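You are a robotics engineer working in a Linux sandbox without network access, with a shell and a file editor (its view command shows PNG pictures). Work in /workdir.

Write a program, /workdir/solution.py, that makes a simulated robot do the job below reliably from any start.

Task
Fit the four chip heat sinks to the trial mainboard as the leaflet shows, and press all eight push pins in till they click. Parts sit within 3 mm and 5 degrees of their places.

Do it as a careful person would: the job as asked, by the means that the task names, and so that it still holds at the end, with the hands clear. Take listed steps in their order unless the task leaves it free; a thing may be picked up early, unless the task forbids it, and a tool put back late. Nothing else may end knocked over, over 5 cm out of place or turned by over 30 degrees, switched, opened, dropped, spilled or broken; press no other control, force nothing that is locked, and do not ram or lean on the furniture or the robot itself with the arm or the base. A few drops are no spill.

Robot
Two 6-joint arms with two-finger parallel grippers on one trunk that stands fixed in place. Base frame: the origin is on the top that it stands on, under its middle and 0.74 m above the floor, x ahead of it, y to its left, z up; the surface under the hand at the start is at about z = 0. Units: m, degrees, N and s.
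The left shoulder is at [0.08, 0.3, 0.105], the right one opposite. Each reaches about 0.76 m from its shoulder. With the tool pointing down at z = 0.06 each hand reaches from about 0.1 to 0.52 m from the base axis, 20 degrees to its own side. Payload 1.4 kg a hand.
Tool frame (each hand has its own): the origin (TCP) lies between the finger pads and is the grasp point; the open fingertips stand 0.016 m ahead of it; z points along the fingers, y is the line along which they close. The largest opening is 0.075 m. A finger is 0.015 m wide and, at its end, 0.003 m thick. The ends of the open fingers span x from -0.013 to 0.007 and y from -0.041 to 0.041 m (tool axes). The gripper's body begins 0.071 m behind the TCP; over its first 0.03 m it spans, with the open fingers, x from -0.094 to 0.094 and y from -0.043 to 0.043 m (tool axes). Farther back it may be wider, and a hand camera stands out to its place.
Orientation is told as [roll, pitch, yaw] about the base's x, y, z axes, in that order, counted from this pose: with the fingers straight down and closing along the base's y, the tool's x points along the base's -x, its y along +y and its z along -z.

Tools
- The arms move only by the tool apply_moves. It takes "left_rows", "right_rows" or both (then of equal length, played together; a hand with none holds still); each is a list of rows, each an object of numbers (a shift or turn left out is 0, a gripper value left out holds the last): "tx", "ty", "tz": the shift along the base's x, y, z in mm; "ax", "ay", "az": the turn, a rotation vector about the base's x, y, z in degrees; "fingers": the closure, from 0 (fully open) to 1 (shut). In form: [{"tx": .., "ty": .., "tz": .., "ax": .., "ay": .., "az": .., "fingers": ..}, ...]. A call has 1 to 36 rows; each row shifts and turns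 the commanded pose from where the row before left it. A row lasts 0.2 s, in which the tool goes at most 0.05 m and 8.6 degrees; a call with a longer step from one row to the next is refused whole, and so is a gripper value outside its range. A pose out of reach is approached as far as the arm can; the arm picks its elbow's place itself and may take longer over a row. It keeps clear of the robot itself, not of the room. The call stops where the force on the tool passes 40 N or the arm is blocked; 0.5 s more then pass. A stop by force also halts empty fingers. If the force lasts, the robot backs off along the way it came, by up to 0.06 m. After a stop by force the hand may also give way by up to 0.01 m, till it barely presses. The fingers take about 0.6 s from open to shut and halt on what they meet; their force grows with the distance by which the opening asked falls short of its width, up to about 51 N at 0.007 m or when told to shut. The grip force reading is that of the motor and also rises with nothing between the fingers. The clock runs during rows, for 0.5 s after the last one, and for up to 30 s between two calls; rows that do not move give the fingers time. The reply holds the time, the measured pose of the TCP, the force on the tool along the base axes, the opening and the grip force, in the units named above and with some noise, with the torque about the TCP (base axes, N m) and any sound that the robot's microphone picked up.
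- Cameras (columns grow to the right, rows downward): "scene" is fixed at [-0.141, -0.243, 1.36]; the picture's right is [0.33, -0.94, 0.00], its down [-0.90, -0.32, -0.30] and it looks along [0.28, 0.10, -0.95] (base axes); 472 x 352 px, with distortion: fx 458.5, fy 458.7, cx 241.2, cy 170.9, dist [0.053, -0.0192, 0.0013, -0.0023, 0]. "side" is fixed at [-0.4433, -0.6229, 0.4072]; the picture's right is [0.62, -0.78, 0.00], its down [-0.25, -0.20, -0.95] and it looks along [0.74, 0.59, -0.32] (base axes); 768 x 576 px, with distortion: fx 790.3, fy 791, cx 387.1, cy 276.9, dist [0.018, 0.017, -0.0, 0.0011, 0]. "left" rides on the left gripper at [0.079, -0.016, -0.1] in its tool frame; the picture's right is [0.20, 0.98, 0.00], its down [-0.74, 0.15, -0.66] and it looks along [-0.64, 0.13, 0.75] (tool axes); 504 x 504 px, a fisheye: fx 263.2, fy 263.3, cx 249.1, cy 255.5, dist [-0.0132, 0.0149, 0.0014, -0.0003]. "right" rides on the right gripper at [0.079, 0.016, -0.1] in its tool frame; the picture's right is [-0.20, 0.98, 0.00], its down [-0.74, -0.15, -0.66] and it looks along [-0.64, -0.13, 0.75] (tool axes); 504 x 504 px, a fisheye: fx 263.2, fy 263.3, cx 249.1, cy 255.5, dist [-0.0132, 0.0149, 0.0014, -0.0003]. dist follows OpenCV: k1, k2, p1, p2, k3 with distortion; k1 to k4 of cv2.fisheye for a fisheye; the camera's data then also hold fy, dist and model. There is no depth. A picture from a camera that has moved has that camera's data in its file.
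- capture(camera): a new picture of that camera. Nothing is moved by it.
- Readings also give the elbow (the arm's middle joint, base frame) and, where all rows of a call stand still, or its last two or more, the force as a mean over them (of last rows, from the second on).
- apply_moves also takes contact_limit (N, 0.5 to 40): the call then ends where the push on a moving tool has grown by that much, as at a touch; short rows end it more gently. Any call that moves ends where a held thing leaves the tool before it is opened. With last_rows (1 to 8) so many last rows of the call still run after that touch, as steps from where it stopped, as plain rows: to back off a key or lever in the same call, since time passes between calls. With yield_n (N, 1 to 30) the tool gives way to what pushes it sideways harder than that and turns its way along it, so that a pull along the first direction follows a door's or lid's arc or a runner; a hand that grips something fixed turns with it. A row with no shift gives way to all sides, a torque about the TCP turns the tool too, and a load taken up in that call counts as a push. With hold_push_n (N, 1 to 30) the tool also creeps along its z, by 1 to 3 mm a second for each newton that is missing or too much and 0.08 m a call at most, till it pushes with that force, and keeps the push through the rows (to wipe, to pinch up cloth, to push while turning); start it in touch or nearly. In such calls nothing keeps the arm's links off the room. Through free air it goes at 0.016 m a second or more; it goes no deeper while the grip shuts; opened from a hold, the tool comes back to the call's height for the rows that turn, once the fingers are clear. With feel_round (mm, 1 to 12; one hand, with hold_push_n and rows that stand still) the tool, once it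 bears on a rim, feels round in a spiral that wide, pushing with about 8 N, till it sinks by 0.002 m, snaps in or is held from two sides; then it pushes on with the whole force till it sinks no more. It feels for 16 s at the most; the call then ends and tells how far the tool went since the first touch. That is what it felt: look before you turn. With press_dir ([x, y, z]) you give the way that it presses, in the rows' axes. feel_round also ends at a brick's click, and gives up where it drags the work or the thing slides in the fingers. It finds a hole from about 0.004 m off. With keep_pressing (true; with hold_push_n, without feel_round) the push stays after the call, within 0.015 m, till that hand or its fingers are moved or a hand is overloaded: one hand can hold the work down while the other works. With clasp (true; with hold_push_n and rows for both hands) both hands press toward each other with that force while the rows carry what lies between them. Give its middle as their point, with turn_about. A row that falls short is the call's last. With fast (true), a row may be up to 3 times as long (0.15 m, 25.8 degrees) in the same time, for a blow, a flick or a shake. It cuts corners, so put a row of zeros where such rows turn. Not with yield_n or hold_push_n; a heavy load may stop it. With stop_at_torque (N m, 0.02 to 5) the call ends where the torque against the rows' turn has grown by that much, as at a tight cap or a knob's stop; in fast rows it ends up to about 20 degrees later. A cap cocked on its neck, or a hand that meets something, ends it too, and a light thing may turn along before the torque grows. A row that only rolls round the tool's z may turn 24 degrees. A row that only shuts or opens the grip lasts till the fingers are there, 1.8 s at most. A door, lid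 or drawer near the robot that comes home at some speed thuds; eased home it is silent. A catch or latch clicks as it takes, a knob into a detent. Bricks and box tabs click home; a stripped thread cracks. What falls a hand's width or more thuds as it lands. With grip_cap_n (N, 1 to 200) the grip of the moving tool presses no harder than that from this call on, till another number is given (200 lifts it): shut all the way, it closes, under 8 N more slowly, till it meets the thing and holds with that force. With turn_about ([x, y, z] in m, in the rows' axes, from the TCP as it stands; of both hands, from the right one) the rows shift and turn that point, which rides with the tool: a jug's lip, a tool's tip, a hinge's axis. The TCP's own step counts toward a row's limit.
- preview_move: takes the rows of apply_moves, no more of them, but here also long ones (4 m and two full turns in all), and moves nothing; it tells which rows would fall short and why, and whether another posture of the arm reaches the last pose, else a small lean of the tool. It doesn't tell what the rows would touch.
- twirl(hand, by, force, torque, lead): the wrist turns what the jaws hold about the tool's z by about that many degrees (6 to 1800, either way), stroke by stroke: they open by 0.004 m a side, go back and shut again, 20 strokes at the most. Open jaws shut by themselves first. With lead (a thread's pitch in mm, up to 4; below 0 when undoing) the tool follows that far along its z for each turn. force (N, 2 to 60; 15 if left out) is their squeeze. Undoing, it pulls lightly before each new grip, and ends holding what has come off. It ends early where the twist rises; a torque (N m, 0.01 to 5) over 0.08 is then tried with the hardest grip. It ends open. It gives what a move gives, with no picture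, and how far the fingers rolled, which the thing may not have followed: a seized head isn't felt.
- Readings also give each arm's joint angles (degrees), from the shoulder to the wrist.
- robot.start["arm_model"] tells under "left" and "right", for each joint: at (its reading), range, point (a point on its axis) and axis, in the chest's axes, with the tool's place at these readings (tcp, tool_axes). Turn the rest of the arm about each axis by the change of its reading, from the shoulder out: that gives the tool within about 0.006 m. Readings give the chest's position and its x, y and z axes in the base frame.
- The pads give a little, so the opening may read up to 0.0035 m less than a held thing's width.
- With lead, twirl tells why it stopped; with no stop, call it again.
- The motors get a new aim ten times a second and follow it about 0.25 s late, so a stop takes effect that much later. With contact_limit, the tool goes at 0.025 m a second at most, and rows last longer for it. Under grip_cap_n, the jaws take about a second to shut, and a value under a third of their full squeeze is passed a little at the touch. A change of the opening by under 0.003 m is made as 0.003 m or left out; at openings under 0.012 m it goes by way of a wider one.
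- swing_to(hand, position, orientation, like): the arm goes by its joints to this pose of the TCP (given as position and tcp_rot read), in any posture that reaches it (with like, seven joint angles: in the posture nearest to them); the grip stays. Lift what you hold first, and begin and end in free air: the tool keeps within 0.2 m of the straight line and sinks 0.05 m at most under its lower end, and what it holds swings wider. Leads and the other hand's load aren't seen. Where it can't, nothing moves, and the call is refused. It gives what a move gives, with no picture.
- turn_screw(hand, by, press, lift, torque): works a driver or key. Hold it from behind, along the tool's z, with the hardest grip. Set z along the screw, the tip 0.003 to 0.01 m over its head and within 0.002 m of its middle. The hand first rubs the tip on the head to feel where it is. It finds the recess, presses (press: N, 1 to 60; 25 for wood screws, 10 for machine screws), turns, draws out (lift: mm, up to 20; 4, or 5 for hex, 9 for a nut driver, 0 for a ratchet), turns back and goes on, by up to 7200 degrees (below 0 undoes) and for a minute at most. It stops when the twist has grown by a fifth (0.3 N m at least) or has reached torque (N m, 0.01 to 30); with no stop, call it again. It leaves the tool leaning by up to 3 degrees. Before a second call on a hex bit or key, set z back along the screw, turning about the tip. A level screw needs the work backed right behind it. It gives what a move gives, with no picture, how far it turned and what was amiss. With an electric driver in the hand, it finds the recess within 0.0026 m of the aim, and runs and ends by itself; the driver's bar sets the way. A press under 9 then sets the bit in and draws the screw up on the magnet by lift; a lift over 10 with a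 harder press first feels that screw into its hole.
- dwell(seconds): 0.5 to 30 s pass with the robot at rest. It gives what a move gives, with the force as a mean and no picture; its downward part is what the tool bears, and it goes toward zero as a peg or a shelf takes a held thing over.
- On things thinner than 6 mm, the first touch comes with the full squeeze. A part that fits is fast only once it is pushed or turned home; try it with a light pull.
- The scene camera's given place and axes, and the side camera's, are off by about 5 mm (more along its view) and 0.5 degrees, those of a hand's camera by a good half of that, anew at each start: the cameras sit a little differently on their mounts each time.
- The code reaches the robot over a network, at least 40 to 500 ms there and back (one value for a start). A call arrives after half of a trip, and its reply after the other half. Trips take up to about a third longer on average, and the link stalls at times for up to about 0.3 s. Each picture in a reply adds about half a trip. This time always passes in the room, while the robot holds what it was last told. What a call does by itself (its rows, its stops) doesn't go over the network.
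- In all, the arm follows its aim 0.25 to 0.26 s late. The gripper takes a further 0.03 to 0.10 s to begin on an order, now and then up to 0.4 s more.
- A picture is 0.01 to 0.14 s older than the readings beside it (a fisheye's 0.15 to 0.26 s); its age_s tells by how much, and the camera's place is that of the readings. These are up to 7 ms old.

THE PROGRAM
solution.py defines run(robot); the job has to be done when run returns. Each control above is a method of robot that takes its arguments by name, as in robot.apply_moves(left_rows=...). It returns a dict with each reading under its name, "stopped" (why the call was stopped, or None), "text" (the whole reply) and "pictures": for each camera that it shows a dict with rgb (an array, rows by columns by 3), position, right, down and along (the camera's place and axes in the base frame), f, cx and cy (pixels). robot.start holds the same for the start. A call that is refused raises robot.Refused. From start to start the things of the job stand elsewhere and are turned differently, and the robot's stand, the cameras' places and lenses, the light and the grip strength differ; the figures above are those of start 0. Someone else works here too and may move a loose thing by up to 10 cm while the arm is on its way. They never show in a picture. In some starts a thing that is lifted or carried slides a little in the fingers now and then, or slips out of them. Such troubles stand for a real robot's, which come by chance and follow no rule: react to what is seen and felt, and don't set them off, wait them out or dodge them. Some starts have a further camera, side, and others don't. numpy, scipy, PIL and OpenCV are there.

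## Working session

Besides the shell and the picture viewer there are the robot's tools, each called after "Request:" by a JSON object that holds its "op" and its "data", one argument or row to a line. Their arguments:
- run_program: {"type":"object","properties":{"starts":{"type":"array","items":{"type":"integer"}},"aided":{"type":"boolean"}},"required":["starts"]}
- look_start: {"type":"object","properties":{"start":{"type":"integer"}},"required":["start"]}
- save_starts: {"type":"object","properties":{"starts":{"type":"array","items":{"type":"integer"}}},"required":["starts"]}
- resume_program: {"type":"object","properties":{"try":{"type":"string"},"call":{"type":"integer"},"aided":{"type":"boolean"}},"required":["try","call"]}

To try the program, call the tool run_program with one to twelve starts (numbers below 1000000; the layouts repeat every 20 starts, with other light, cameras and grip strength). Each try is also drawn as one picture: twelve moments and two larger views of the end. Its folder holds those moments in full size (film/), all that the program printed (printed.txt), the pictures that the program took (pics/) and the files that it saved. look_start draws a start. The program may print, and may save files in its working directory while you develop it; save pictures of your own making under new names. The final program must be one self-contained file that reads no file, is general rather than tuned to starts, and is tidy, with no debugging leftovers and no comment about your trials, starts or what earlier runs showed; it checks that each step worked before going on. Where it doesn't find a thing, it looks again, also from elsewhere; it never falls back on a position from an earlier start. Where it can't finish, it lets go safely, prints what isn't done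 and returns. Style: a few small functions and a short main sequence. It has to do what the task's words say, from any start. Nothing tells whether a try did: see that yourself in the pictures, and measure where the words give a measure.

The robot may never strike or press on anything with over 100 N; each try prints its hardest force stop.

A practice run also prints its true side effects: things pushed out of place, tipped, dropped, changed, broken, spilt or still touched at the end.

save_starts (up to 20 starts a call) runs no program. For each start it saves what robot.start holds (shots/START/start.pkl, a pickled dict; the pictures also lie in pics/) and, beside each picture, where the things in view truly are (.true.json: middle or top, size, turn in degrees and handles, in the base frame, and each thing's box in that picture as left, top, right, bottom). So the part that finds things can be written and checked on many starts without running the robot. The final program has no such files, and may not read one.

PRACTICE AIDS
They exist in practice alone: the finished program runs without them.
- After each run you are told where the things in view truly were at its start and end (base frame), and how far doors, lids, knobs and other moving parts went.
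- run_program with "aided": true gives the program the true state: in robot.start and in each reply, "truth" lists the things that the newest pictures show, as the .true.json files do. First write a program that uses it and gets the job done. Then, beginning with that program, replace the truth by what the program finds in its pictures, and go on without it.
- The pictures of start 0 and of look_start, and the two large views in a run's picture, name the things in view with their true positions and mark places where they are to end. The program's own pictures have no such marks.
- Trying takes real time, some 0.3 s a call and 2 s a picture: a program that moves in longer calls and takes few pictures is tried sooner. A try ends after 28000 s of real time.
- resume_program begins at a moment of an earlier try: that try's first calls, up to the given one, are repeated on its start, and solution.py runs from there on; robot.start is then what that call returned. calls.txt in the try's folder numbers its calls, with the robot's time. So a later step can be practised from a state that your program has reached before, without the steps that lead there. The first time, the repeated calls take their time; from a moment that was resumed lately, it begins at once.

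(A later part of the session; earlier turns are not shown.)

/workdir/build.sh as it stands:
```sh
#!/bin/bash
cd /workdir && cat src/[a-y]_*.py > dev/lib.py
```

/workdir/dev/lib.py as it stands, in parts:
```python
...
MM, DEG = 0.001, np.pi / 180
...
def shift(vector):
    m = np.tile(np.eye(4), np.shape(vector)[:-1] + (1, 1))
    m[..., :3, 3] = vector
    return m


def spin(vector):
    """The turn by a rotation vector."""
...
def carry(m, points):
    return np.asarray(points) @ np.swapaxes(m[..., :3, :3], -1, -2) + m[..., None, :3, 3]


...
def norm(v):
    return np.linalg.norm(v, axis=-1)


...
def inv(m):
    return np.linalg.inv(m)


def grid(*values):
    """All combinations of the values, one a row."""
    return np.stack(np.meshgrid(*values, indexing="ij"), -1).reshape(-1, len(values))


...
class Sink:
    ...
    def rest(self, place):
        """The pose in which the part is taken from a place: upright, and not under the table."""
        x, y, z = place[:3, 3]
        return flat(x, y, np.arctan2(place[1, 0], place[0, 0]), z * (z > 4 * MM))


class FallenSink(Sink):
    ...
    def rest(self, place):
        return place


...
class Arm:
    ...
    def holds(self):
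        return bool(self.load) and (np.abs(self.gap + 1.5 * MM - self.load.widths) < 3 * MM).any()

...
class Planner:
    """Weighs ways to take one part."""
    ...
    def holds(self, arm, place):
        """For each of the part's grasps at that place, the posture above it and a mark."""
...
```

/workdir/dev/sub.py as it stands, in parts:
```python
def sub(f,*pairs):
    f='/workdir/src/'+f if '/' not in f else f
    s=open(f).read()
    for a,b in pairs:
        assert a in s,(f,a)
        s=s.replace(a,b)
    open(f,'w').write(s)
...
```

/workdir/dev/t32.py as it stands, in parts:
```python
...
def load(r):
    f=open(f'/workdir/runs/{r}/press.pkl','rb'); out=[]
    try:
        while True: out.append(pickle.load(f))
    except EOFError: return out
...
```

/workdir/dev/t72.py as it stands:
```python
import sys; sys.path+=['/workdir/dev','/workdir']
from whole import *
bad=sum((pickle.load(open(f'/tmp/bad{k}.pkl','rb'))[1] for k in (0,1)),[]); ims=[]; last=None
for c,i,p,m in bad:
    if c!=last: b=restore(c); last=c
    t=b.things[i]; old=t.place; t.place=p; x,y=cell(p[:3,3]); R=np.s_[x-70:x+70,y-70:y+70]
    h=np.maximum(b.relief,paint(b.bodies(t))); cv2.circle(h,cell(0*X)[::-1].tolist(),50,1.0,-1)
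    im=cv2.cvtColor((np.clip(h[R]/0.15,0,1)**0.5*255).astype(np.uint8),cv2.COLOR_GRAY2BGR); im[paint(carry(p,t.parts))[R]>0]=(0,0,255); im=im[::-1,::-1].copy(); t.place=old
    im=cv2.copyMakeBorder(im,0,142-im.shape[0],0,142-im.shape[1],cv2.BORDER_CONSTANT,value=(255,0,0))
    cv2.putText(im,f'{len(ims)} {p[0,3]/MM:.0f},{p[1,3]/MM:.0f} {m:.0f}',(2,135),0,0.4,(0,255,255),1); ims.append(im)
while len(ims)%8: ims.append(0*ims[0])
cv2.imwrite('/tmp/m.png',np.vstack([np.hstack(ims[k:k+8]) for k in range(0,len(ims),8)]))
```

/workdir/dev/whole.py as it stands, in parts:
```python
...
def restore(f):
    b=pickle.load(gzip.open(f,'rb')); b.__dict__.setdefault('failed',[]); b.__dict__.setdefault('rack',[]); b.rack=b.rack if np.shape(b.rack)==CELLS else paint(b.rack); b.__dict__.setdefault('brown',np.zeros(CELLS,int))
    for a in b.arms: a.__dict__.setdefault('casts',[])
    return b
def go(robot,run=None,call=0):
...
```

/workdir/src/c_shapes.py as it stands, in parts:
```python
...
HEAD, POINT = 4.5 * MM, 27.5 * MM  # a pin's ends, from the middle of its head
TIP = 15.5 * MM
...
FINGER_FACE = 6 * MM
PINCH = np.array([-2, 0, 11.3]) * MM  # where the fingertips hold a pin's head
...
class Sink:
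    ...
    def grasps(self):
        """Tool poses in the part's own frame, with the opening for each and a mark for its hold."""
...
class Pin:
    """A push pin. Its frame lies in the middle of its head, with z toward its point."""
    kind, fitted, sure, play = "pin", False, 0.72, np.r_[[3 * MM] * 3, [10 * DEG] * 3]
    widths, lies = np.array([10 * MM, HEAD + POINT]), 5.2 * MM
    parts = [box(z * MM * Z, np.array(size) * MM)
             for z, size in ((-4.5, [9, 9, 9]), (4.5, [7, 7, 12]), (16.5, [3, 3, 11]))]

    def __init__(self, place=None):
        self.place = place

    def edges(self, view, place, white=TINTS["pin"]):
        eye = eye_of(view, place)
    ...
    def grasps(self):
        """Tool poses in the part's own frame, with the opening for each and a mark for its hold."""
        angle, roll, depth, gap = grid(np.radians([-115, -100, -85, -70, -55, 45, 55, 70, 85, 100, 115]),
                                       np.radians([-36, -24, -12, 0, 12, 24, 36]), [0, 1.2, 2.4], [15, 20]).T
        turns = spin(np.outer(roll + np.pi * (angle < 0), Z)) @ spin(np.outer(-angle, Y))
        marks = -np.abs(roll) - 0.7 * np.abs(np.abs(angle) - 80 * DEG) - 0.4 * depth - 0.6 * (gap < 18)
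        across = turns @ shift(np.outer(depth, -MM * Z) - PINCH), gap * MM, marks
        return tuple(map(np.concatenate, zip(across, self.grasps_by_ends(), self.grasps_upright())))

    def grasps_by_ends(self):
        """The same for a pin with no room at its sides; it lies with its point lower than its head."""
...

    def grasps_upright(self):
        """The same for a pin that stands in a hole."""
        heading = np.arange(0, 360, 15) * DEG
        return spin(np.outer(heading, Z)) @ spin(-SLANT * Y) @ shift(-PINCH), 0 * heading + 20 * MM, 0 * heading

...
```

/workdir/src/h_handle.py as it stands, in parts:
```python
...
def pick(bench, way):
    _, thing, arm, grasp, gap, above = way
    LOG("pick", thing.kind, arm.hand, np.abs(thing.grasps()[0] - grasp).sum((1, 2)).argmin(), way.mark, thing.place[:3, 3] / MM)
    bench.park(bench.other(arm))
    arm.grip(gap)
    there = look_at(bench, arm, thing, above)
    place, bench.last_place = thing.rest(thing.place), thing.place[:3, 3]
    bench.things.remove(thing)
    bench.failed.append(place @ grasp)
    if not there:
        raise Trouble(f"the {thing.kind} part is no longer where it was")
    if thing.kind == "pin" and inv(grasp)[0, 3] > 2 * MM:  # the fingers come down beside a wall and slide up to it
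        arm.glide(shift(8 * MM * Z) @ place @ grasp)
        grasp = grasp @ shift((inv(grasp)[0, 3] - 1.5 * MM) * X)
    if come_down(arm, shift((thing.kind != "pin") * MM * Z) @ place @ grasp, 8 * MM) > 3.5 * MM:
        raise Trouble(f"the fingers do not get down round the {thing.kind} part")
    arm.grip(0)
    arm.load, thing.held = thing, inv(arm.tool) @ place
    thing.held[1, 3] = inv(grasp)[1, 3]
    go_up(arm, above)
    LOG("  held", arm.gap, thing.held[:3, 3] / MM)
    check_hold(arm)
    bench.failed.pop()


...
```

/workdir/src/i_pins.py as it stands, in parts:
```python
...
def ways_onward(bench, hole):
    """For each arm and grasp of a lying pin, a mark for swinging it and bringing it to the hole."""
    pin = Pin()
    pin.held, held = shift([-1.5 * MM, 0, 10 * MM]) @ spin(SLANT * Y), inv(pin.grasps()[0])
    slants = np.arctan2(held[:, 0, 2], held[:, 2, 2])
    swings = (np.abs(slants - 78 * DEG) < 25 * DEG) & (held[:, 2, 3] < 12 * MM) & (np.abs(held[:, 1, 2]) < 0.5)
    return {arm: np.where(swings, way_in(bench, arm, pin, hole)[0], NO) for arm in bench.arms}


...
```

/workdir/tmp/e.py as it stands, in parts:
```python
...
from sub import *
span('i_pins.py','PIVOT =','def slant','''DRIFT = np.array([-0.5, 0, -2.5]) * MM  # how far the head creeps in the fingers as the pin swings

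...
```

```bash
cd /workdir && cat > dev/t75.py <<'EOF'
import sys; sys.path+=['/workdir/dev','/workdir']
from whole import *
cv2.setNumThreads(1)
def by_shaft(self):
    along, skew, tilt, roll, flip = grid([9,13,17,21], np.radians([-40,-20,0,20,40]), np.radians([-35,-20,0,20,35]), np.radians([-30,-15,0,15,30]), [0,np.pi]).T
    # pin frame: x up, z toward the point
    turns = spin(np.outer(skew, X)) @ spin(np.outer(roll, Z)) @ spin(np.outer(tilt, Y)) @ spin(np.outer(flip, X)) @ spin(-90*DEG*Y)
    poses = shift(np.outer(along, MM*Z)) @ turns @ shift(-1.2*MM*Z-PINCH)
    return poses, 0*along+20*MM, -np.abs(skew)-np.abs(tilt)-np.abs(roll)-0.05*np.abs(along-13)
if __name__=='__main__':
  bad=sum((pickle.load(open(f'/tmp/bad{k}.pkl','rb'))[1] for k in (0,1)),[]); last=None
  G=grid([9,13,17,21],[-40,-20,0,20,40],[-35,-20,0,20,35],[-30,-15,0,15,30],[0,180])
  g0=Pin.grasps
  for n,(c,i,p,m) in enumerate(bad):
    if m>=POOR: continue
    if c!=last: b=restore(c); last=c
    t=b.things[i]; old=t.place; t.place=p
    Pin.grasps=by_shaft
    pl=Planner(b,t); best=[]
    for a in b.arms:
        ab,mk=pl.holds(a,t.rest(p)); k=mk.argmax(); best.append((round(mk[k],1),(mk>POOR).sum(),G[k]))
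    print(n,(p[:2,3]/MM).round(),round(m,1),*max(best,key=lambda x:x[0]),flush=True)
    t.place=old; Pin.grasps=g0
EOF
time python dev/t75.py; python dev/t72.py
```

```text
0 [ 573. -187.] -4.4 -0.1 25 [ 17  40 -20   0 180]
3 [66.  6.] -99 -1.0 9 [  9  20   0  15 180]
4 [66. 30.] -99 2.8 15 [ 17 -40   0   0 180]
5 [56. 16.] -99 -99.0 0 [13  0  0  0  0]
6 [634.  55.] -4.0 -99.0 0 [13  0  0  0  0]
8 [613. 126.] -99 -99.0 0 [13  0  0  0  0]
9 [ 477. -149.] -99 0.3 2 [ 21 -20 -20   0 180]
10 [ 396. -145.] -3.8 3.0 38 [ 13 -40   0   0 180]
12 [ 109. -347.] -3.0 1.0 13 [ 13  20   0   0 180]
14 [ 511. -422.] -3.5 1.4 49 [ 13   0 -20   0 180]
15 [ 532. -258.] -99 -3.8 0 [  9 -40   0  30 180]
17 [514.  37.] -99 -99.0 0 [13  0  0  0  0]
18 [ 291. -267.] -99 -0.9 15 [  9 -20   0   0 180]
20 [62. -9.] -99 -99.0 0 [13  0  0  0  0]
21 [55. 41.] -99 -99.0 0 [13  0  0  0  0]
22 [ 96. 114.] -3.4 -1.6 11 [  9 -40  20  15   0]
23 [447. -96.] -3.9 -99.0 0 [13  0  0  0  0]
24 [ 42. -44.] -99 -99.0 0 [13  0  0  0  0]
25 [ 56. -39.] -99 -99.0 0 [13  0  0  0  0]
26 [ 62. -11.] -99 -99.0 0 [13  0  0  0  0]
28 [ 505. -188.] -4.1 2.7 49 [ 13 -40 -20   0 180]
30 [ 55. -50.] -4.4 3.0 23 [ 21  20   0   0 180]
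31 [ 48. -62.] -5.3 3.4 19 [ 13  20   0   0 180]
32 [ 513. -463.] -99 2.4 23 [ 13   0 -20   0 180]
34 [ 37. -60.] -6.3 -4.3 0 [  9 -40 -20   0 180]
35 [65. 41.] -99 -99.0 0 [13  0  0  0  0]
36 [81. 24.] -99 -99.0 0 [13  0  0  0  0]
real	0m13.145s
user	0m13.067s
sys	0m0.199s
```

```bash
cd /workdir && cat dev/sub.py; cat dev/final.py; grep -h -A3 "^pick pin" runs/083_*/log.txt | grep held | awk '{print $2}' | sort | uniq -c; ls runs/083_start117/ | head -60; cp -r src dev/src_before_shaft
```

```text
def sub(f,*pairs):
    f='/workdir/src/'+f if '/' not in f else f
    s=open(f).read()
    for a,b in pairs:
        assert a in s,(f,a)
        s=s.replace(a,b)
    open(f,'w').write(s)
def span(f,a,b,new):
    f='/workdir/src/'+f if '/' not in f else f
    s=open(f).read(); i=s.index(a); j=s.index(b,i+1) if b else len(s)
    open(f,'w').write(s[:i]+new+s[j:])
"""Builds the self-contained program from src: the same code without its log lines."""
import re,glob,ast,sys
s=''.join(open(f).read() for f in sorted(glob.glob('/workdir/src/[a-y]_*.py')))
s=re.sub(r'def LOG\(.*?\n.*?\n\n\n','',s,count=1)
s=re.sub(r'(?m)^ *(if [^\n]*: )?LOG\([^\n]*\n','',s)
s=s.replace('            before = self.told\n','').replace('ok = arm.settle','arm.settle').replace('r = adjust(bench, mounts)','adjust(bench, mounts)')
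s=s.replace('''        x = x - np.linalg.solve(weighted @ j + np.eye(len(x)), weighted @ r)
    return misses(x)''','''        x = x - np.linalg.solve(weighted @ j + np.eye(len(x)), weighted @ r)
    misses(x)''')
s=re.sub(r'\n+(# -{20,})',r'\n\n\n\1',s); s=s.rstrip('\n')+'\n'
assert 'LOG' not in s and 'open(' not in s.replace('.open(','')
ast.parse(s); open(sys.argv[1],'w').write(s); print(s.count('\n'),'lines')
     16 0.008
     26 0.009
      1 0.03
calls.txt
ck_191.gz
ck_243.gz
ck_267.gz
ck_289.gz
ck_330.gz
ck_357.gz
ck_404.gz
ck_456.gz
ck_510.gz
ck_558.gz
ck_569.gz
ck_581.gz
ck_655.gz
ck_737.gz
ck_826.gz
ck_836.gz
ck_842.gz
ck_848.gz
ck_858.gz
ck_867.gz
ck_876.gz
ck_885.gz
film
film.png
log.txt
pics
printed.txt
rec.pkl
solution.py
tap.txt
```

```bash
cd /workdir && python - <<'EOF'
import sys; sys.path.insert(0,'dev')
from sub import *
sub('c_shapes.py',
('widths, lies = np.array([10 * MM, HEAD + POINT]), 5.2 * MM','widths, lies = np.array([7 * MM, 10 * MM, HEAD + POINT]), 5.2 * MM'),
('''        return tuple(map(np.concatenate, zip(across, self.grasps_by_ends(), self.grasps_upright())))
''','''        others = self.grasps_by_ends(), self.grasps_by_spring(), self.grasps_upright()
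        return tuple(map(np.concatenate, zip(across, *others)))
'''),
('''    def grasps_upright(self):''','''    def grasps_by_spring(self):
        """The same for a pin that lies with its head in a corner."""
        along, skew, tilt, roll, flip = grid([13, 19], np.radians([-30, -15, 0, 15, 30]), np.radians([-30, -15, 0, 15]),
                                             np.radians([-15, 0, 15]), [0, np.pi]).T
        turns = spin(np.outer(roll, Z)) @ spin(np.outer(tilt, Y)) @ spin(np.outer(skew + flip, X)) @ spin(-90 * DEG * Y)
        poses = shift(np.outer(along, MM * Z)) @ turns @ shift(-1.2 * MM * Z - PINCH)
        return poses, np.where(np.abs(skew) > 20 * DEG, 28, 20) * MM, -3.2 - 0.5 * np.abs([skew, tilt, roll]).sum(0)

    def grasps_upright(self):'''))
sub('h_handle.py',
('''    if thing.kind == "pin" and inv(grasp)[0, 3] > 2 * MM:  # the fingers come down beside a wall and slide up to it
''','''    if thing.kind == "pin" and gap > POINT + HEAD and inv(grasp)[0, 3] > 2 * MM:  # down beside a wall, then up to it
'''))
sub('i_pins.py',
('''    swings = (np.abs(slants - 78 * DEG) < 25 * DEG) & (held[:, 2, 3] < 12 * MM) & (np.abs(held[:, 1, 2]) < 0.5)
''','''    by_head = (norm(held[:, :3, 3] - PINCH) < 3 * MM) & (held[:, 2, 3] < 12 * MM)
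    swings = by_head & (np.abs(slants - 78 * DEG) < 25 * DEG)
'''))
EOF
./build.sh; cat > dev/t76.py <<'EOF'
import sys; sys.path+=['/workdir/dev','/workdir']
from whole import *
cv2.setNumThreads(1)
p=Pin(); held=inv(p.grasps()[0]); slants = np.arctan2(held[:, 0, 2], held[:, 2, 2]); n=len(held)
old=(np.abs(slants - 78 * DEG) < 25 * DEG) & (held[:, 2, 3] < 12 * MM) & (np.abs(held[:, 1, 2]) < 0.5)
new=(norm(held[:, :3, 3] - PINCH) < 3 * MM) & (held[:, 2, 3] < 12 * MM)&(np.abs(slants - 78 * DEG) < 25 * DEG)
print(n,old.sum(),new.sum(),np.flatnonzero(old!=new)[[0,-1]], np.flatnonzero(new)[[0,-1]])
# self collision: pin surface points within the open fingers
G,gaps,mk=p.grasps_by_spring()
a=np.linspace(0,6.283,24); pts=np.vstack([np.c_[r*np.cos(a),r*np.sin(a),0*a+z] for z,r in [(-4.5,5),(0,5),(4.5,5),(6,3.5),(10,3.5),(14,3.5),(16.5,3.7),(20,1.6),(24,1.6),(27.5,1)]])*MM
q=carry(inv(G),pts); inside=(q[...,0]<FINGER_FACE+MM)&(q[...,0]>-9*MM-np.maximum(0,TIP-q[...,2]))&(q[...,2]<TIP+MM)
clear=gaps/2-np.where(inside,np.abs(q[...,1]),0).max(1)
print(np.round(np.percentile(clear/MM,[0,5,25,50,100]),1))
bad=sum((pickle.load(open(f'/tmp/bad{k}.pkl','rb'))[1] for k in (0,1)),[]); last=None
GG=grid([13,19],[-30,-15,0,15,30],[-30,-15,0,15],[-15,0,15],[0,180])
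for g,c in zip(GG,clear):
    if c<1*MM and g[3]==0: print(g,round(c/MM,1))
for n,(c,i,p,m) in enumerate(bad):
    if c!=last: b=restore(c); last=c
    t=b.things[i]; old=t.place; t.place=p
    pl=Planner(b,t); best=[]
    for a in b.arms:
        ab,mk=pl.holds(a,t.rest(p)); k=mk.argmax(); best.append((round(mk[k],1),k,GG[k-750] if 750<=k<990 else ''))
    print(n,(p[:2,3]/MM).round(),round(m,1),*max(best,key=lambda x:x[0]),flush=True)
    t.place=old
EOF
python dev/t76.py
```

```text
1014 86 56 [768 988] [252 415]
[-1.5  1.1  3.1  4.4  7. ]
[ 13 -15  15   0   0] 1.0
[13 15 15  0  0] 1.0
[ 19 -30  15   0   0] -1.5
[19 30 15  0  0] -1.5
0 [ 573. -187.] -4.4 -3.9 853 [ 13  30 -15 -15 180]
1 [ 474. -124.] -2.4 -2.4 412 
2 [ 288. -352.] -1.6 -0.0 908 [ 19 -15   0   0   0]
3 [66.  6.] -99 -3.3 921 [ 19   0 -30   0 180]
4 [66. 30.] -99 -3.1 801 [ 13   0 -30   0 180]
5 [56. 16.] -99 -99.0 990 
6 [634.  55.] -4.0 -4.0 334 
7 [570. -15.] -2.3 -2.3 197 
8 [613. 126.] -99 -99.0 990 
9 [ 477. -149.] -99 -4.5 785 [ 13 -15 -15  15 180]
10 [ 396. -145.] -3.8 -0.2 885 [ 19 -30   0   0 180]
11 [ 428. -423.] -1.9 -1.9 564 
12 [ 109. -347.] -3.0 -3.0 645 
13 [ 288. -476.] -1.7 -1.7 59 
14 [ 511. -422.] -3.5 -0.8 807 [ 13   0 -15   0 180]
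15 [ 532. -258.] -99 -99.0 990 
16 [584. -81.] -2.8 -2.8 76 
17 [514.  37.] -99 -99.0 990 
18 [ 291. -267.] -99 -3.8 890 [ 19 -30  15   0   0]
19 [-9. 79.] -1.5 -1.5 118 
20 [62. -9.] -99 -99.0 990 
21 [55. 41.] -99 -99.0 990 
22 [ 96. 114.] -3.4 -2.1 770 [ 13 -30  15   0   0]
23 [447. -96.] -3.9 -3.9 334 
24 [ 42. -44.] -99 -99.0 990 
25 [ 56. -39.] -99 -99.0 990 
26 [ 62. -11.] -99 -99.0 990 
27 [ 509. -123.] -1.9 -1.9 328 
28 [ 505. -188.] -4.1 -0.2 885 [ 19 -30   0   0 180]
29 [ 479. -336.] -2.1 -2.1 184 
30 [ 55. -50.] -4.4 0.2 981 [ 19  30   0   0 180]
31 [ 48. -62.] -5.3 0.2 981 [ 19  30   0   0 180]
32 [ 513. -463.] -99 -0.0 807 [ 13   0 -15   0 180]
33 [ 472. -211.] -2.6 -2.6 340 
34 [ 37. -60.] -6.3 -6.3 549 
35 [65. 41.] -99 -99.0 990 
36 [81. 24.] -99 -99.0 990 
37 [ 117. -241.] -2.1 -2.1 713 
38 [289. 372.] -1.7 -1.7 724 
```

```bash
cd /workdir && sed -i 's/20 \* DEG, 28, 20) \* MM, -3.2 - 0.5/20 * DEG, 31, 20) * MM, -2.4 - 0.5/' src/c_shapes.py && ./build.sh && python dev/t76.py | awk 'NR<4 || $0 ~ /\[.*\[/' && cat > solution.py <<'EOF'
import sys; sys.path.insert(0,'/workdir/dev')
import whole
def run(robot): whole.go(robot,'083_start117',826)
EOF
grep -n "call 826" runs/083_start117/log.txt; sed -n '824,830p' runs/083_start117/calls.txt
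```

```text
1014 86 56 [768 988] [252 415]
[0.  1.1 3.2 4.7 8.5]
[ 13 -15  15   0   0] 1.0
0 [ 573. -187.] -4.4 -3.2 853 [ 13  30 -15 -15 180]
2 [ 288. -352.] -1.6 0.8 908 [ 19 -15   0   0   0]
3 [66.  6.] -99 -2.5 921 [ 19   0 -30   0 180]
4 [66. 30.] -99 -2.3 801 [ 13   0 -30   0 180]
9 [ 477. -149.] -99 -3.7 785 [ 13 -15 -15  15 180]
10 [ 396. -145.] -3.8 0.6 885 [ 19 -30   0   0 180]
12 [ 109. -347.] -3.0 -2.7 981 [ 19  30   0   0 180]
14 [ 511. -422.] -3.5 0.0 807 [ 13   0 -15   0 180]
18 [ 291. -267.] -99 -3.1 890 [ 19 -30  15   0   0]
22 [ 96. 114.] -3.4 -1.3 770 [ 13 -30  15   0   0]
28 [ 505. -188.] -4.1 0.6 885 [ 19 -30   0   0 180]
30 [ 55. -50.] -4.4 1.0 981 [ 19  30   0   0 180]
31 [ 48. -62.] -5.3 1.0 981 [ 19  30   0   0 180]
32 [ 513. -463.] -99 0.8 807 [ 13   0 -15   0 180]
262:== fit_pin call 826 cpu 110
264:== stand_back call 826 cpu 111
824 1651.9 s apply_moves
825 1653.3 s apply_moves
826 1655.5 s apply_moves
827 1657.8 s apply_moves
828 1664.8 s apply_moves
829 1665.8 s swing_to
830 1667.4 s apply_moves
```

Request:
{"op": "resume_program", "data": {
  "try": "083_start117",
  "call": 826,
  "aided": true
}}

```text
start 117: the program ran to its end; ended at 1913 s after 116 calls; force stops 0; side effects: none; picture: runs/084_start117/film.png
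truly, at the start (base frame, m): chip heat sink middle [0.124, 0.049, 0.013], turned 100.0 degrees; chip heat sink middle [0.4, 0.175, 0.009], turned 167.0 degrees; chip heat sink middle [0.194, 0.194, 0.012], turned -48.0 degrees; chip heat sink middle [0.341, 0.312, 0.008], turned 121.0 degrees; push pin middle [0.361, -0.176, 0.004], turned -171.0 degrees; push pin middle [0.448, -0.068, 0.004], turned -108.0 degrees; push pin middle [0.358, -0.307, 0.004], turned 123.0 degrees; push pin middle [0.313, -0.03, 0.015], turned 24.0 degrees; push pin middle [0.415, -0.176, 0.004], turned -7.0 degrees; push pin middle [0.051, -0.147, 0.004], turned -169.0 degrees; push pin middle [0.356, -0.027, 0.018], turned -137.0 degrees; push pin middle [0.175, -0.174, 0.004], turned -12.0 degrees; carton middle [0.43, -0.505, 0.045], turned 0.0 degrees; carton middle [0.43, 0.525, 0.045], turned 0.0 degrees; trial mainboard leaflet middle [0.578, 0.003, 0.133], turned -90.0 degrees
truly, at the end (base frame, m): chip heat sink middle [0.35, 0.058, 0.026], turned 90.0 degrees; chip heat sink middle [0.352, -0.06, 0.022], turned 90.0 degrees; chip heat sink middle [0.268, 0.064, 0.025], turned -89.0 degrees; chip heat sink middle [0.27, -0.054, 0.021], turned 90.0 degrees; push pin middle [0.359, 0.02, 0.021], turned -105.0 degrees; push pin middle [0.348, -0.093, 0.021], turned -151.0 degrees; push pin middle [0.27, -0.096, 0.021], turned 161.0 degrees; push pin middle [0.341, 0.096, 0.021], turned 36.0 degrees; push pin middle [0.356, -0.027, 0.021], turned 74.0 degrees; push pin middle [0.27, -0.012, 0.021], turned 135.0 degrees; push pin middle [0.27, 0.033, 0.021], turned -120.0 degrees; push pin middle [0.266, 0.095, 0.021], turned -173.0 degrees; carton middle [0.43, 0.525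, 0.045], turned 0.0 degrees; carton middle [0.43, -0.505, 0.045], turned 0.0 degrees; carton middle [0.43, 0.755, 0.045], turned 0.0 degrees
1 troubles; All four sinks are seated and all eight pins have clicked.
```

```bash
cd /workdir && cut -c1-170 runs/084_start117/log.txt | head -60
```

```text
search ['pin'] [ 0.41 -0.4   0.01]
anchor True [ 0.9  -2.2   0.4  -0.07  0.06  0.05]
anchor True [ 0.    1.8  -1.6   0.77  0.22 -0.  ]
found pin 0.89 [ 408.16 -402.72    7.41] [-0.64  0.76 -0.05]
== clear_board call 835 cpu 4
== fit_sink black call 835 cpu 4
== fit_sink gold call 835 cpu 4
== fit_sink blue call 835 cpu 4
== fit_sink silver call 835 cpu 4
== fit_pin call 835 cpu 4
pick pin right 761 0.776 [ 408.16 -402.72    6.7 ]
  spot 0.879 0.91 [ 0.47  0.3  -0.19 -0.08 -0.06  1.56]
  down [0.66 0.22 1.98] [0.4, 1.9, 5.0]
  down [ 0.33 -0.4   1.37] [0.4, 2.1, 6.7]
  held 0.006 [ 7.2  -6.28 16.53]
set down 3.334 [135.   -70.     6.78]
anchor True [-0.5  -1.4  -0.3  -0.31  0.07  0.03]
  down [0.52 0.36 0.38] [0.1, 0.5, 1.6]
anchor True [-2.  -0.6  0.   0.   0.  -0.1]
pick pin left 354 3.334 [135.39 -70.07   7.41]
anchor True [ 0.1  -0.3  -3.4   0.4  -0.01 -0.  ]
  spot 0.212 0.0 [ -6.55  11.12  -0.25   2.48   7.55 -11.94]
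anchor True [ 0.3  -2.6  -0.7  -0.11  0.07  0.16]
  spot 0.0 0.0 [-2.44 -0.7   0.68 -2.1  -3.85 -1.61]
TROUBLE the pin part is no longer where it was
== stand_back call 874 cpu 9
anchor True [-1.4  -1.5  -1.4  -0.31 -0.    0.17]
search ['pin'] [ 0.14 -0.07  0.01]
anchor True [ 0.5   1.2   2.4   0.48 -0.14 -0.  ]
found pin 0.775 [121.96 -74.97   5.51] [ 0.59  0.8  -0.13]
== clear_board call 892 cpu 18
== fit_sink black call 892 cpu 18
== fit_sink gold call 892 cpu 18
== fit_sink blue call 892 cpu 18
== fit_sink silver call 892 cpu 18
== fit_pin call 892 cpu 18
pick pin left 354 3.334 [121.96 -74.97   5.51]
anchor True [-0.3   1.6  -2.7   0.2   0.09 -0.02]
  spot 0.939 0.821 [-0.48 -0.89 -0.88  1.33 -0.96 -0.49]
  down [0.61 1.17 0.49] [0.4, -0.6, 1.6]
  held 0.008 [-2.88  0.   11.6 ]
  swing 84.949 [-0.79 -4.36 -2.52]
anchor True [-1.6   0.2   1.7  -0.19 -0.05 -0.2 ]
  in hand 0.966 [ 1.13  0.22  0.75 -0.42 -4.03  0.25]
  pin 0 28.973 [-2.65  0.22 11.99]
insert 3.3 [-40. -96.] [ 69.03  34.7   71.72  66.36 117.01  75.15]
  board 0.895 [-0.79 -0.14 -0.31  0.05 -0.11 -0.05]
  lined True [-0.07 -0.18 14.08]
  press [-0.75  0.    8.55] [1.6, -3.3, 5.3] 0 [-0.63  0.22 -0.04]
  press [-2.2  -0.03  4.82] [1.0, 0.4, 8.0] 0 [-0.56  0.27 -0.07]
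  press [-2.56  0.69  2.94] [-0.8, -0.4, 13.6] 0 [-0.33  0.39 -0.07]
  press [-3.69  1.41 -1.81] [0.3, 1.3, 15.5] 1 [ 0.08  0.65 -0.16]
== stand_back call 939 cpu 21
anchor True [-0.6  -1.4   1.3   0.19 -0.06 -0.  ]
```

```bash
cd /workdir && python dev/final.py solution.py && cp solution.py dev/final_v3.py && python dev/unused.py solution.py; awk 'length>120' solution.py | wc -l; diff dev/final_v2.py solution.py
```

```text
1838 lines
unused def run
board_edges unused {'place', 'view'}
finger_edges unused {'place'}
0
398c398
<     widths, lies = np.array([10 * MM, HEAD + POINT]), 5.2 * MM
---
>     widths, lies = np.array([7 * MM, 10 * MM, HEAD + POINT]), 5.2 * MM
442c442,443
<         return tuple(map(np.concatenate, zip(across, self.grasps_by_ends(), self.grasps_upright())))
---
>         others = self.grasps_by_ends(), self.grasps_by_spring(), self.grasps_upright()
>         return tuple(map(np.concatenate, zip(across, *others)))
452a454,461
>     def grasps_by_spring(self):
>         """The same for a pin that lies with its head in a corner."""
>         along, skew, tilt, roll, flip = grid([13, 19], np.radians([-30, -15, 0, 15, 30]), np.radians([-30, -15, 0, 15]),
>                                              np.radians([-15, 0, 15]), [0, np.pi]).T
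>         turns = spin(np.outer(roll, Z)) @ spin(np.outer(tilt, Y)) @ spin(np.outer(skew + flip, X)) @ spin(-90 * DEG * Y)
>         poses = shift(np.outer(along, MM * Z)) @ turns @ shift(-1.2 * MM * Z - PINCH)
>         return poses, np.where(np.abs(skew) > 20 * DEG, 31, 20) * MM, -2.4 - 0.5 * np.abs([skew, tilt, roll]).sum(0)
> 
1396,1397c1405,1408
<     share, score, thing.place = max(fits, key=lambda found: found[0] * (0.3 + found[1]))
<     return share > 0.45 and share * (0.3 + score) > 0.25
---
>     share, score, place = max(fits, key=lambda found: found[0] + 0.35 * found[1])
>     there = share > 0.45 and share + 0.35 * score > 0.62
>     thing.place = place if there else expected
>     return there
1428c1439
< def measure(arm, edges, guesses, spread, doubt):
---
> def measure(arm, edges, guesses, spread, reaches, doubt):
1432c1443
<         x, share, _ = fit([view], edges, lambda x: tool @ nudged(guess, x), spread, (7, 5, 3, 2, 2))
---
>         x, share, _ = fit([view], edges, lambda x: tool @ nudged(guess, x), spread, reaches)
1434c1445
<         fits.append((share - doubt * min(change, 4), share, nudged(guess, x)))
---
>         fits.append((share - doubt * min(change, 5), share, nudged(guess, x)))
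1455a1467,1476
> def outlooks(bench, arm, thing, above):
>     """Two postures from which to look at the part; the first is the one above it, unless a wall hides it there."""
>     points = thing.place[:3, 3] + grid([-5, 5], [-5, 5], [0]) * MM
>     q, distance = bench.viewpoints(arm, points, above)
>     hidden = bench.hidden(points, arm.chain(above)[0] @ arm.mount).any()
>     q, costs = np.vstack([q, above]), np.r_[norm(q - above) + 5 * distance.max(1), 9 * hidden]
>     eyes = (arm.chain(q)[0] @ arm.mount)[:, :3, 3]
>     return q[costs.argmin()], q[(costs + 9 * (norm(eyes - eyes[costs.argmin()]) < 0.04)).argmin()]
> 
> 
1457,1468c1478,1488
<     """Ends in the posture above the part, and tells whether the part is there; looks from aside if a wall hides it."""
<     points, stop = thing.place[:3, 3] + grid([-5, 5], [-5, 5], [0]) * MM, above
<     if bench.hidden(points, arm.chain(above)[0] @ arm.mount).any():
<         q, distance = bench.viewpoints(arm, points, above)
<         stop = np.vstack([q, above])[np.r_[norm(q - above) + 5 * distance.max(1), 9].argmin()]
<     bench.travel(arm, stop)
<     view = hide_fingers(arm.look())
<     if (stop != above).any():
<         bench.travel(arm, above)
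<     if head_up(thing.place):
<         thing.place = board_in(bench, view) @ thing.place
<     return head_up(thing.place) or spot_again(thing, view)
---
>     """Tells whether the part is where it was; if so, the arm ends in the posture above it."""
>     for stop in outlooks(bench, arm, thing, above):
>         bench.travel(arm, stop)
>         view = hide_fingers(arm.look())
>         if head_up(thing.place):
>             thing.place = board_in(bench, view) @ thing.place
>         if head_up(thing.place) or spot_again(thing, view):
>             if (stop != above).any():
>                 bench.travel(arm, above)
>             return True
>     return False
1475a1496
>     place, bench.last_place = thing.rest(thing.place), thing.place[:3, 3]
1477c1498
<     bench.last_place = thing.place[:3, 3]
---
>     bench.failed.append(place @ grasp)
1480,1482c1501
<     place = thing.rest(thing.place)
<     bench.failed.append(place @ grasp)
<     if thing.kind == "pin" and inv(grasp)[0, 3] > 2 * MM:  # the fingers come down beside a wall and slide up to it
---
>     if thing.kind == "pin" and gap > POINT + HEAD and inv(grasp)[0, 3] > 2 * MM:  # down beside a wall, then up to it
1553,1555c1572,1574
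<     slid = [-3 * MM, 0, 3 * MM]
<     guesses = nudged(arm.load.held, grid(slid, [0], slid, [0], [-7 * DEG, 0, 7 * DEG], [0]))
<     measure(arm, arm.load.edges, guesses, np.r_[1.5 * MM, 0.3 * MM, 1.2 * MM, 0.5 * DEG, 1.2 * DEG, 0.5 * DEG], 0.025)
---
>     spread, slid = np.r_[1.5 * MM, 0.3 * MM, 1.2 * MM, 0.5 * DEG, 1.2 * DEG, 0.5 * DEG], [-3 * MM, 0, 3 * MM]
>     far, near = grid(slid, [0], slid, [0], [-7 * DEG, 0, 7 * DEG], [0]), RANDOM.normal(0, spread, (30, 6))
>     measure(arm, arm.load.edges, nudged(arm.load.held, np.vstack([far, near])), spread, (4, 3, 2, 2), 0.035)
1659c1678,1679
<     measure(arm, pin.held_edges, guesses, np.r_[1.5 * MM, 0.2 * MM, 1.5 * MM, 0.5 * DEG, 15 * DEG, 0.5 * DEG], 0.02)
---
>     spread = np.r_[1.5 * MM, 0.2 * MM, 1.5 * MM, 0.5 * DEG, 15 * DEG, 0.5 * DEG]
>     measure(arm, pin.held_edges, guesses, spread, (7, 5, 3, 2, 2), 0.02)
1683c1703,1704
<     swings = (np.abs(slants - 78 * DEG) < 25 * DEG) & (held[:, 2, 3] < 12 * MM) & (np.abs(held[:, 1, 2]) < 0.5)
---
>     by_head = (norm(held[:, :3, 3] - PINCH) < 3 * MM) & (held[:, 2, 3] < 12 * MM)
>     swings = by_head & (np.abs(slants - 78 * DEG) < 25 * DEG)
```

Request:
{"op": "run_program", "data": {
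  "starts": [118,119,120,121,122,123]
}}

```text
start 118: the program ran to its end; ended at 1674 s after 904 calls; force stops 0; side effects: none; picture: runs/085_start118/film.png
truly, at the start (base frame, m): chip heat sink middle [0.43, 0.225, 0.013], turned -19.0 degrees; chip heat sink middle [0.359, 0.373, 0.009], turned 109.0 degrees; chip heat sink middle [0.274, 0.392, 0.012], turned -90.0 degrees; chip heat sink middle [0.251, 0.227, 0.008], turned 135.0 degrees; push pin middle [0.416, -0.204, 0.004], turned 87.0 degrees; push pin middle [0.481, 0.071, 0.004], turned -66.0 degrees; push pin middle [0.501, 0.016, 0.004], turned -54.0 degrees; push pin middle [0.479, -0.012, 0.004], turned -124.0 degrees; push pin middle [0.268, 0.09, 0.011], turned 142.0 degrees; push pin middle [0.203, -0.109, 0.004], turned -177.0 degrees; push pin middle [0.429, -0.272, 0.004], turned -37.0 degrees; push pin middle [0.351, -0.299, 0.004], turned -2.0 degrees; carton middle [0.48, -0.455, 0.045], turned 0.0 degrees; carton middle [0.48, 0.575, 0.045], turned 0.0 degrees; trial mainboard leaflet middle [0.624, 0.06, 0.133], turned -90.0 degrees
truly, at the end (base frame, m): chip heat sink middle [0.4, 0.108, 0.026], turned -90.0 degrees; chip heat sink middle [0.402, -0.01, 0.022], turned 90.0 degrees; chip heat sink middle [0.318, 0.114, 0.025], turned 90.0 degrees; chip heat sink middle [0.32, -0.004, 0.021], turned 90.0 degrees; push pin middle [0.409, 0.07, 0.021], turned 143.0 degrees; push pin middle [0.32, 0.038, 0.021], turned 157.0 degrees; push pin middle [0.316, 0.145, 0.021], turned -105.0 degrees; push pin middle [0.398, -0.043, 0.021], turned -23.0 degrees; push pin middle [0.32, 0.083, 0.021], turned -135.0 degrees; push pin middle [0.391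, 0.146, 0.021], turned -53.0 degrees; push pin middle [0.406, 0.023, 0.021], turned 82.0 degrees; push pin middle [0.32, -0.046, 0.021], turned 105.0 degrees; carton middle [0.48, 0.575, 0.045], turned 0.0 degrees; carton middle [0.48, -0.455, 0.045], turned 0.0 degrees; carton middle [0.48, 0.805, 0.045], turned 0.0 degrees
Trouble: the gold part is no longer where it was
All four sinks are seated and all eight pins have clicked.

start 119: the program ran to its end; ended at 1820 s after 983 calls; force stops 0; side effects: none; picture: runs/085_start119/film.png
truly, at the start (base frame, m): chip heat sink middle [0.399, 0.158, 0.013], turned -64.0 degrees; chip heat sink middle [0.346, 0.283, 0.009], turned -132.0 degrees; chip heat sink middle [0.151, 0.088, 0.012], turned -22.0 degrees; chip heat sink middle [0.248, 0.183, 0.008], turned 12.0 degrees; push pin middle [0.476, -0.222, 0.004], turned 179.0 degrees; push pin middle [0.396, 0.377, 0.004], turned -86.0 degrees; push pin middle [0.435, -0.323, 0.004], turned -46.0 degrees; push pin middle [0.157, -0.213, 0.004], turned -12.0 degrees; push pin middle [0.218, -0.209, 0.004], turned -50.0 degrees; push pin middle [0.308, -0.417, 0.004], turned -67.0 degrees; push pin middle [0.306, -0.175, 0.011], turned -179.0 degrees; push pin middle [0.432, -0.232, 0.004], turned -31.0 degrees; carton middle [0.48, 0.475, 0.045], turned 0.0 degrees; carton middle [0.48, -0.555, 0.045], turned 0.0 degrees; trial mainboard leaflet middle [0.624, -0.04, 0.133], turned -90.0 degrees; carton middle [0.48, 0.705, 0.045], turned 0.0 degrees
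truly, at the end (base frame, m): chip heat sink middle [0.4, 0.008, 0.026], turned -90.0 degrees; chip heat sink middle [0.402, -0.11, 0.022], turned 90.0 degrees; chip heat sink middle [0.318, 0.014, 0.025], turned -90.0 degrees; chip heat sink middle [0.32, -0.104, 0.021], turned 90.0 degrees; push pin middle [0.409, -0.03, 0.021], turned -83.0 degrees; push pin middle [0.32, -0.062, 0.021], turned 15.0 degrees; push pin middle [0.32, -0.017, 0.021], turned 173.0 degrees; push pin middle [0.398, -0.143, 0.021], turned -137.0 degrees; push pin middle [0.406, -0.077, 0.021], turned 74.0 degrees; push pin middle [0.32, -0.146, 0.021], turned -158.0 degrees; push pin middle [0.391, 0.046, 0.021], turned 104.0 degrees; push pin middle [0.316, 0.045, 0.021], turned 157.0 degrees; carton middle [0.48, -0.555, 0.045], turned 0.0 degrees; carton middle [0.48, 0.475, 0.045], turned 0.0 degrees; carton middle [0.48, 0.705, 0.045], turned 0.0 degrees; fin pack middle [0.285, 0.925, 0.01], turned -90.0 degrees
All four sinks are seated and all eight pins have clicked.

start 120: the program ran to its end; ended at 1624 s after 791 calls; force stops 0; side effects: none; picture: runs/085_start120/film.png
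truly, at the start (base frame, m): chip heat sink middle [0.396, 0.153, 0.013], turned 8.0 degrees; chip heat sink middle [0.203, 0.183, 0.009], turned -162.0 degrees; chip heat sink middle [0.372, 0.257, 0.012], turned -73.0 degrees; chip heat sink middle [0.184, 0.016, 0.008], turned 129.0 degrees; push pin middle [0.3, -0.411, 0.004], turned 80.0 degrees; push pin middle [0.268, -0.121, 0.011], turned -170.0 degrees; push pin middle [0.173, -0.417, 0.004], turned 114.0 degrees; push pin middle [0.219, -0.079, 0.004], turned -164.0 degrees; push pin middle [0.452, -0.029, 0.011], turned -84.0 degrees; push pin middle [0.479, -0.202, 0.004], turned -40.0 degrees; push pin middle [0.272, -0.221, 0.004], turned -63.0 degrees; push pin middle [0.157, -0.091, 0.004], turned -47.0 degrees; carton middle [0.48, 0.475, 0.045], turned 0.0 degrees; carton middle [0.48, -0.555, 0.045], turned 0.0 degrees; trial mainboard leaflet middle [0.607, 0.068, 0.133], turned -95.0 degrees; carton middle [0.48, 0.705, 0.045], turned 0.0 degrees
truly, at the end (base frame, m): chip heat sink middle [0.4, 0.008, 0.026], turned -90.0 degrees; chip heat sink middle [0.402, -0.11, 0.022], turned -90.0 degrees; chip heat sink middle [0.318, 0.014, 0.025], turned -90.0 degrees; chip heat sink middle [0.32, -0.104, 0.021], turned 90.0 degrees; push pin middle [0.406, -0.077, 0.021], turned 74.0 degrees; push pin middle [0.316, 0.045, 0.021], turned -180.0 degrees; push pin middle [0.391, 0.046, 0.021], turned 105.0 degrees; push pin middle [0.409, -0.03, 0.021], turned -157.0 degrees; push pin middle [0.398, -0.143, 0.021], turned 38.0 degrees; push pin middle [0.32, -0.146, 0.021], turned -90.0 degrees; push pin middle [0.32, -0.017, 0.021], turned -105.0 degrees; carton middle [0.48, -0.555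, 0.045], turned 0.0 degrees; carton middle [0.48, 0.475, 0.045], turned 0.0 degrees; carton middle [0.48, 0.705, 0.045], turned 0.0 degrees; fin pack middle [0.285, 0.925, 0.01], turned -90.0 degrees
All four sinks are seated and all eight pins have clicked.

start 121: the program ran to its end; ended at 1616 s after 763 calls; force stops 0; side effects: none; picture: runs/085_start121/film.png
truly, at the start (base frame, m): chip heat sink middle [0.493, 0.402, 0.013], turned 66.0 degrees; chip heat sink middle [0.287, 0.311, 0.009], turned -8.0 degrees; chip heat sink middle [0.215, 0.424, 0.012], turned 17.0 degrees; chip heat sink middle [0.226, 0.054, 0.008], turned -105.0 degrees; push pin middle [0.275, -0.144, 0.004], turned 26.0 degrees; push pin middle [0.201, -0.29, 0.004], turned 23.0 degrees; push pin middle [0.281, -0.295, 0.004], turned 120.0 degrees; push pin middle [0.478, -0.213, 0.004], turned -106.0 degrees; push pin middle [0.334, -0.124, 0.004], turned -58.0 degrees; push pin middle [0.185, -0.051, 0.004], turned -146.0 degrees; push pin middle [0.156, -0.169, 0.004], turned -4.0 degrees; push pin middle [0.434, -0.106, 0.004], turned 158.0 degrees; carton middle [0.48, -0.455, 0.045], turned 0.0 degrees; trial mainboard leaflet middle [0.596, 0.077, 0.133], turned -87.0 degrees; carton middle [0.48, 0.575, 0.045], turned 0.0 degrees
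truly, at the end (base frame, m): chip heat sink middle [0.4, 0.108, 0.026], turned 90.0 degrees; chip heat sink middle [0.402, -0.01, 0.022], turned -90.0 degrees; chip heat sink middle [0.318, 0.114, 0.025], turned 90.0 degrees; chip heat sink middle [0.32, -0.004, 0.021], turned -90.0 degrees; push pin middle [0.32, -0.046, 0.021], turned -52.0 degrees; push pin middle [0.406, 0.023, 0.021], turned -173.0 degrees; push pin middle [0.32, 0.038, 0.021], turned -158.0 degrees; push pin middle [0.398, -0.043, 0.021], turned -74.0 degrees; push pin middle [0.32, 0.083, 0.021], turned -76.0 degrees; push pin middle [0.409, 0.07, 0.021], turned -105.0 degrees; push pin middle [0.391, 0.146, 0.021], turned 74.0 degrees; push pin middle [0.316, 0.145, 0.021], turned -166.0 degrees; carton middle [0.48, 0.575, 0.045], turned 0.0 degrees; carton middle [0.48, -0.455, 0.045], turned 0.0 degrees; carton middle [0.48, 0.805, 0.045], turned 0.0 degrees
Trouble: the fingers do not get down round the pin part
All four sinks are seated and all eight pins have clicked.

start 122: the program ran to its end; ended at 1631 s after 804 calls; force stops 0; side effects: none; picture: runs/085_start122/film.png
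truly, at the start (base frame, m): chip heat sink middle [0.389, 0.137, 0.013], turned 66.0 degrees; chip heat sink middle [0.271, 0.219, 0.009], turned 3.0 degrees; chip heat sink middle [0.422, 0.31, 0.012], turned 154.0 degrees; chip heat sink middle [0.206, 0.365, 0.008], turned -26.0 degrees; push pin middle [0.221, -0.058, 0.004], turned -165.0 degrees; push pin middle [0.491, -0.116, 0.004], turned -42.0 degrees; push pin middle [0.243, -0.311, 0.004], turned 78.0 degrees; push pin middle [0.174, -0.078, 0.004], turned -120.0 degrees; push pin middle [0.497, -0.222, 0.004], turned -24.0 degrees; push pin middle [0.473, -0.308, 0.004], turned -35.0 degrees; push pin middle [0.425, -0.235, 0.004], turned 14.0 degrees; push pin middle [0.296, -0.337, 0.004], turned 58.0 degrees; carton middle [0.48, 0.475, 0.045], turned 0.0 degrees; carton middle [0.48, -0.555, 0.045], turned 0.0 degrees; trial mainboard leaflet middle [0.627, -0.054, 0.133], turned -88.0 degrees; carton middle [0.48, 0.705, 0.045], turned 0.0 degrees
truly, at the end (base frame, m): chip heat sink middle [0.4, 0.008, 0.026], turned 90.0 degrees; chip heat sink middle [0.402, -0.11, 0.022], turned -90.0 degrees; chip heat sink middle [0.318, 0.014, 0.025], turned 90.0 degrees; chip heat sink middle [0.32, -0.104, 0.021], turned -90.0 degrees; push pin middle [0.409, -0.03, 0.021], turned -151.0 degrees; push pin middle [0.32, -0.146, 0.021], turned -68.0 degrees; push pin middle [0.32, -0.017, 0.021], turned -135.0 degrees; push pin middle [0.391, 0.046, 0.021], turned -165.0 degrees; push pin middle [0.316, 0.045, 0.021], turned -173.0 degrees; push pin middle [0.32, -0.062, 0.021], turned 90.0 degrees; push pin middle [0.406, -0.077, 0.021], turned 38.0 degrees; push pin middle [0.398, -0.143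, 0.021], turned -44.0 degrees; carton middle [0.48, 0.475, 0.045], turned 0.0 degrees; carton middle [0.48, 0.705, 0.045], turned 0.0 degrees; carton middle [0.48, -0.555, 0.045], turned 0.0 degrees
Trouble: the pin part is no longer where it was
All four sinks are seated and all eight pins have clicked.

start 123: the program ran to its end; ended at 1436 s after 834 calls; force stops 0; side effects: none; picture: runs/085_start123/film.png
truly, at the start (base frame, m): chip heat sink middle [0.152, -0.056, 0.013], turned 92.0 degrees; chip heat sink middle [0.329, 0.072, 0.009], turned 19.0 degrees; chip heat sink middle [0.31, 0.209, 0.012], turned -163.0 degrees; chip heat sink middle [0.172, 0.107, 0.008], turned 49.0 degrees; push pin middle [0.145, -0.315, 0.004], turned -17.0 degrees; push pin middle [0.341, -0.267, 0.004], turned 100.0 degrees; push pin middle [0.439, -0.276, 0.004], turned 4.0 degrees; push pin middle [0.343, -0.11, 0.015], turned -36.0 degrees; push pin middle [0.359, -0.325, 0.004], turned -175.0 degrees; push pin middle [0.132, -0.198, 0.004], turned -152.0 degrees; push pin middle [0.165, -0.409, 0.004], turned -67.0 degrees; push pin middle [0.16, -0.242, 0.004], turned -105.0 degrees; carton middle [0.43, 0.425, 0.045], turned 0.0 degrees; trial mainboard leaflet middle [0.576, -0.072, 0.133], turned -92.0 degrees; carton middle [0.43, -0.605, 0.045], turned 0.0 degrees; carton middle [0.43, 0.655, 0.045], turned 0.0 degrees
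truly, at the end (base frame, m): chip heat sink middle [0.35, -0.042, 0.026], turned 90.0 degrees; chip heat sink middle [0.352, -0.16, 0.022], turned 90.0 degrees; chip heat sink middle [0.268, -0.036, 0.025], turned 90.0 degrees; chip heat sink middle [0.27, -0.154, 0.021], turned 90.0 degrees; push pin middle [0.27, -0.112, 0.021], turned 150.0 degrees; push pin middle [0.27, -0.067, 0.021], turned 143.0 degrees; push pin middle [0.341, -0.004, 0.021], turned 158.0 degrees; push pin middle [0.266, -0.005, 0.021], turned 91.0 degrees; push pin middle [0.359, -0.08, 0.021], turned -75.0 degrees; push pin middle [0.348, -0.193, 0.021], turned -108.0 degrees; push pin middle [0.356, -0.127, 0.021], turned 99.0 degrees; push pin middle [0.27, -0.196, 0.021], turned 104.0 degrees; carton middle [0.43, -0.605, 0.045], turned 0.0 degrees; carton middle [0.43, 0.655, 0.045], turned 0.0 degrees; carton middle [0.43, 0.425, 0.045], turned 0.0 degrees; fin pack middle [0.235, 0.875, 0.01], turned -90.0 degrees
Trouble: the pin part is no longer where it was
All four sinks are seated and all eight pins have clicked.
```

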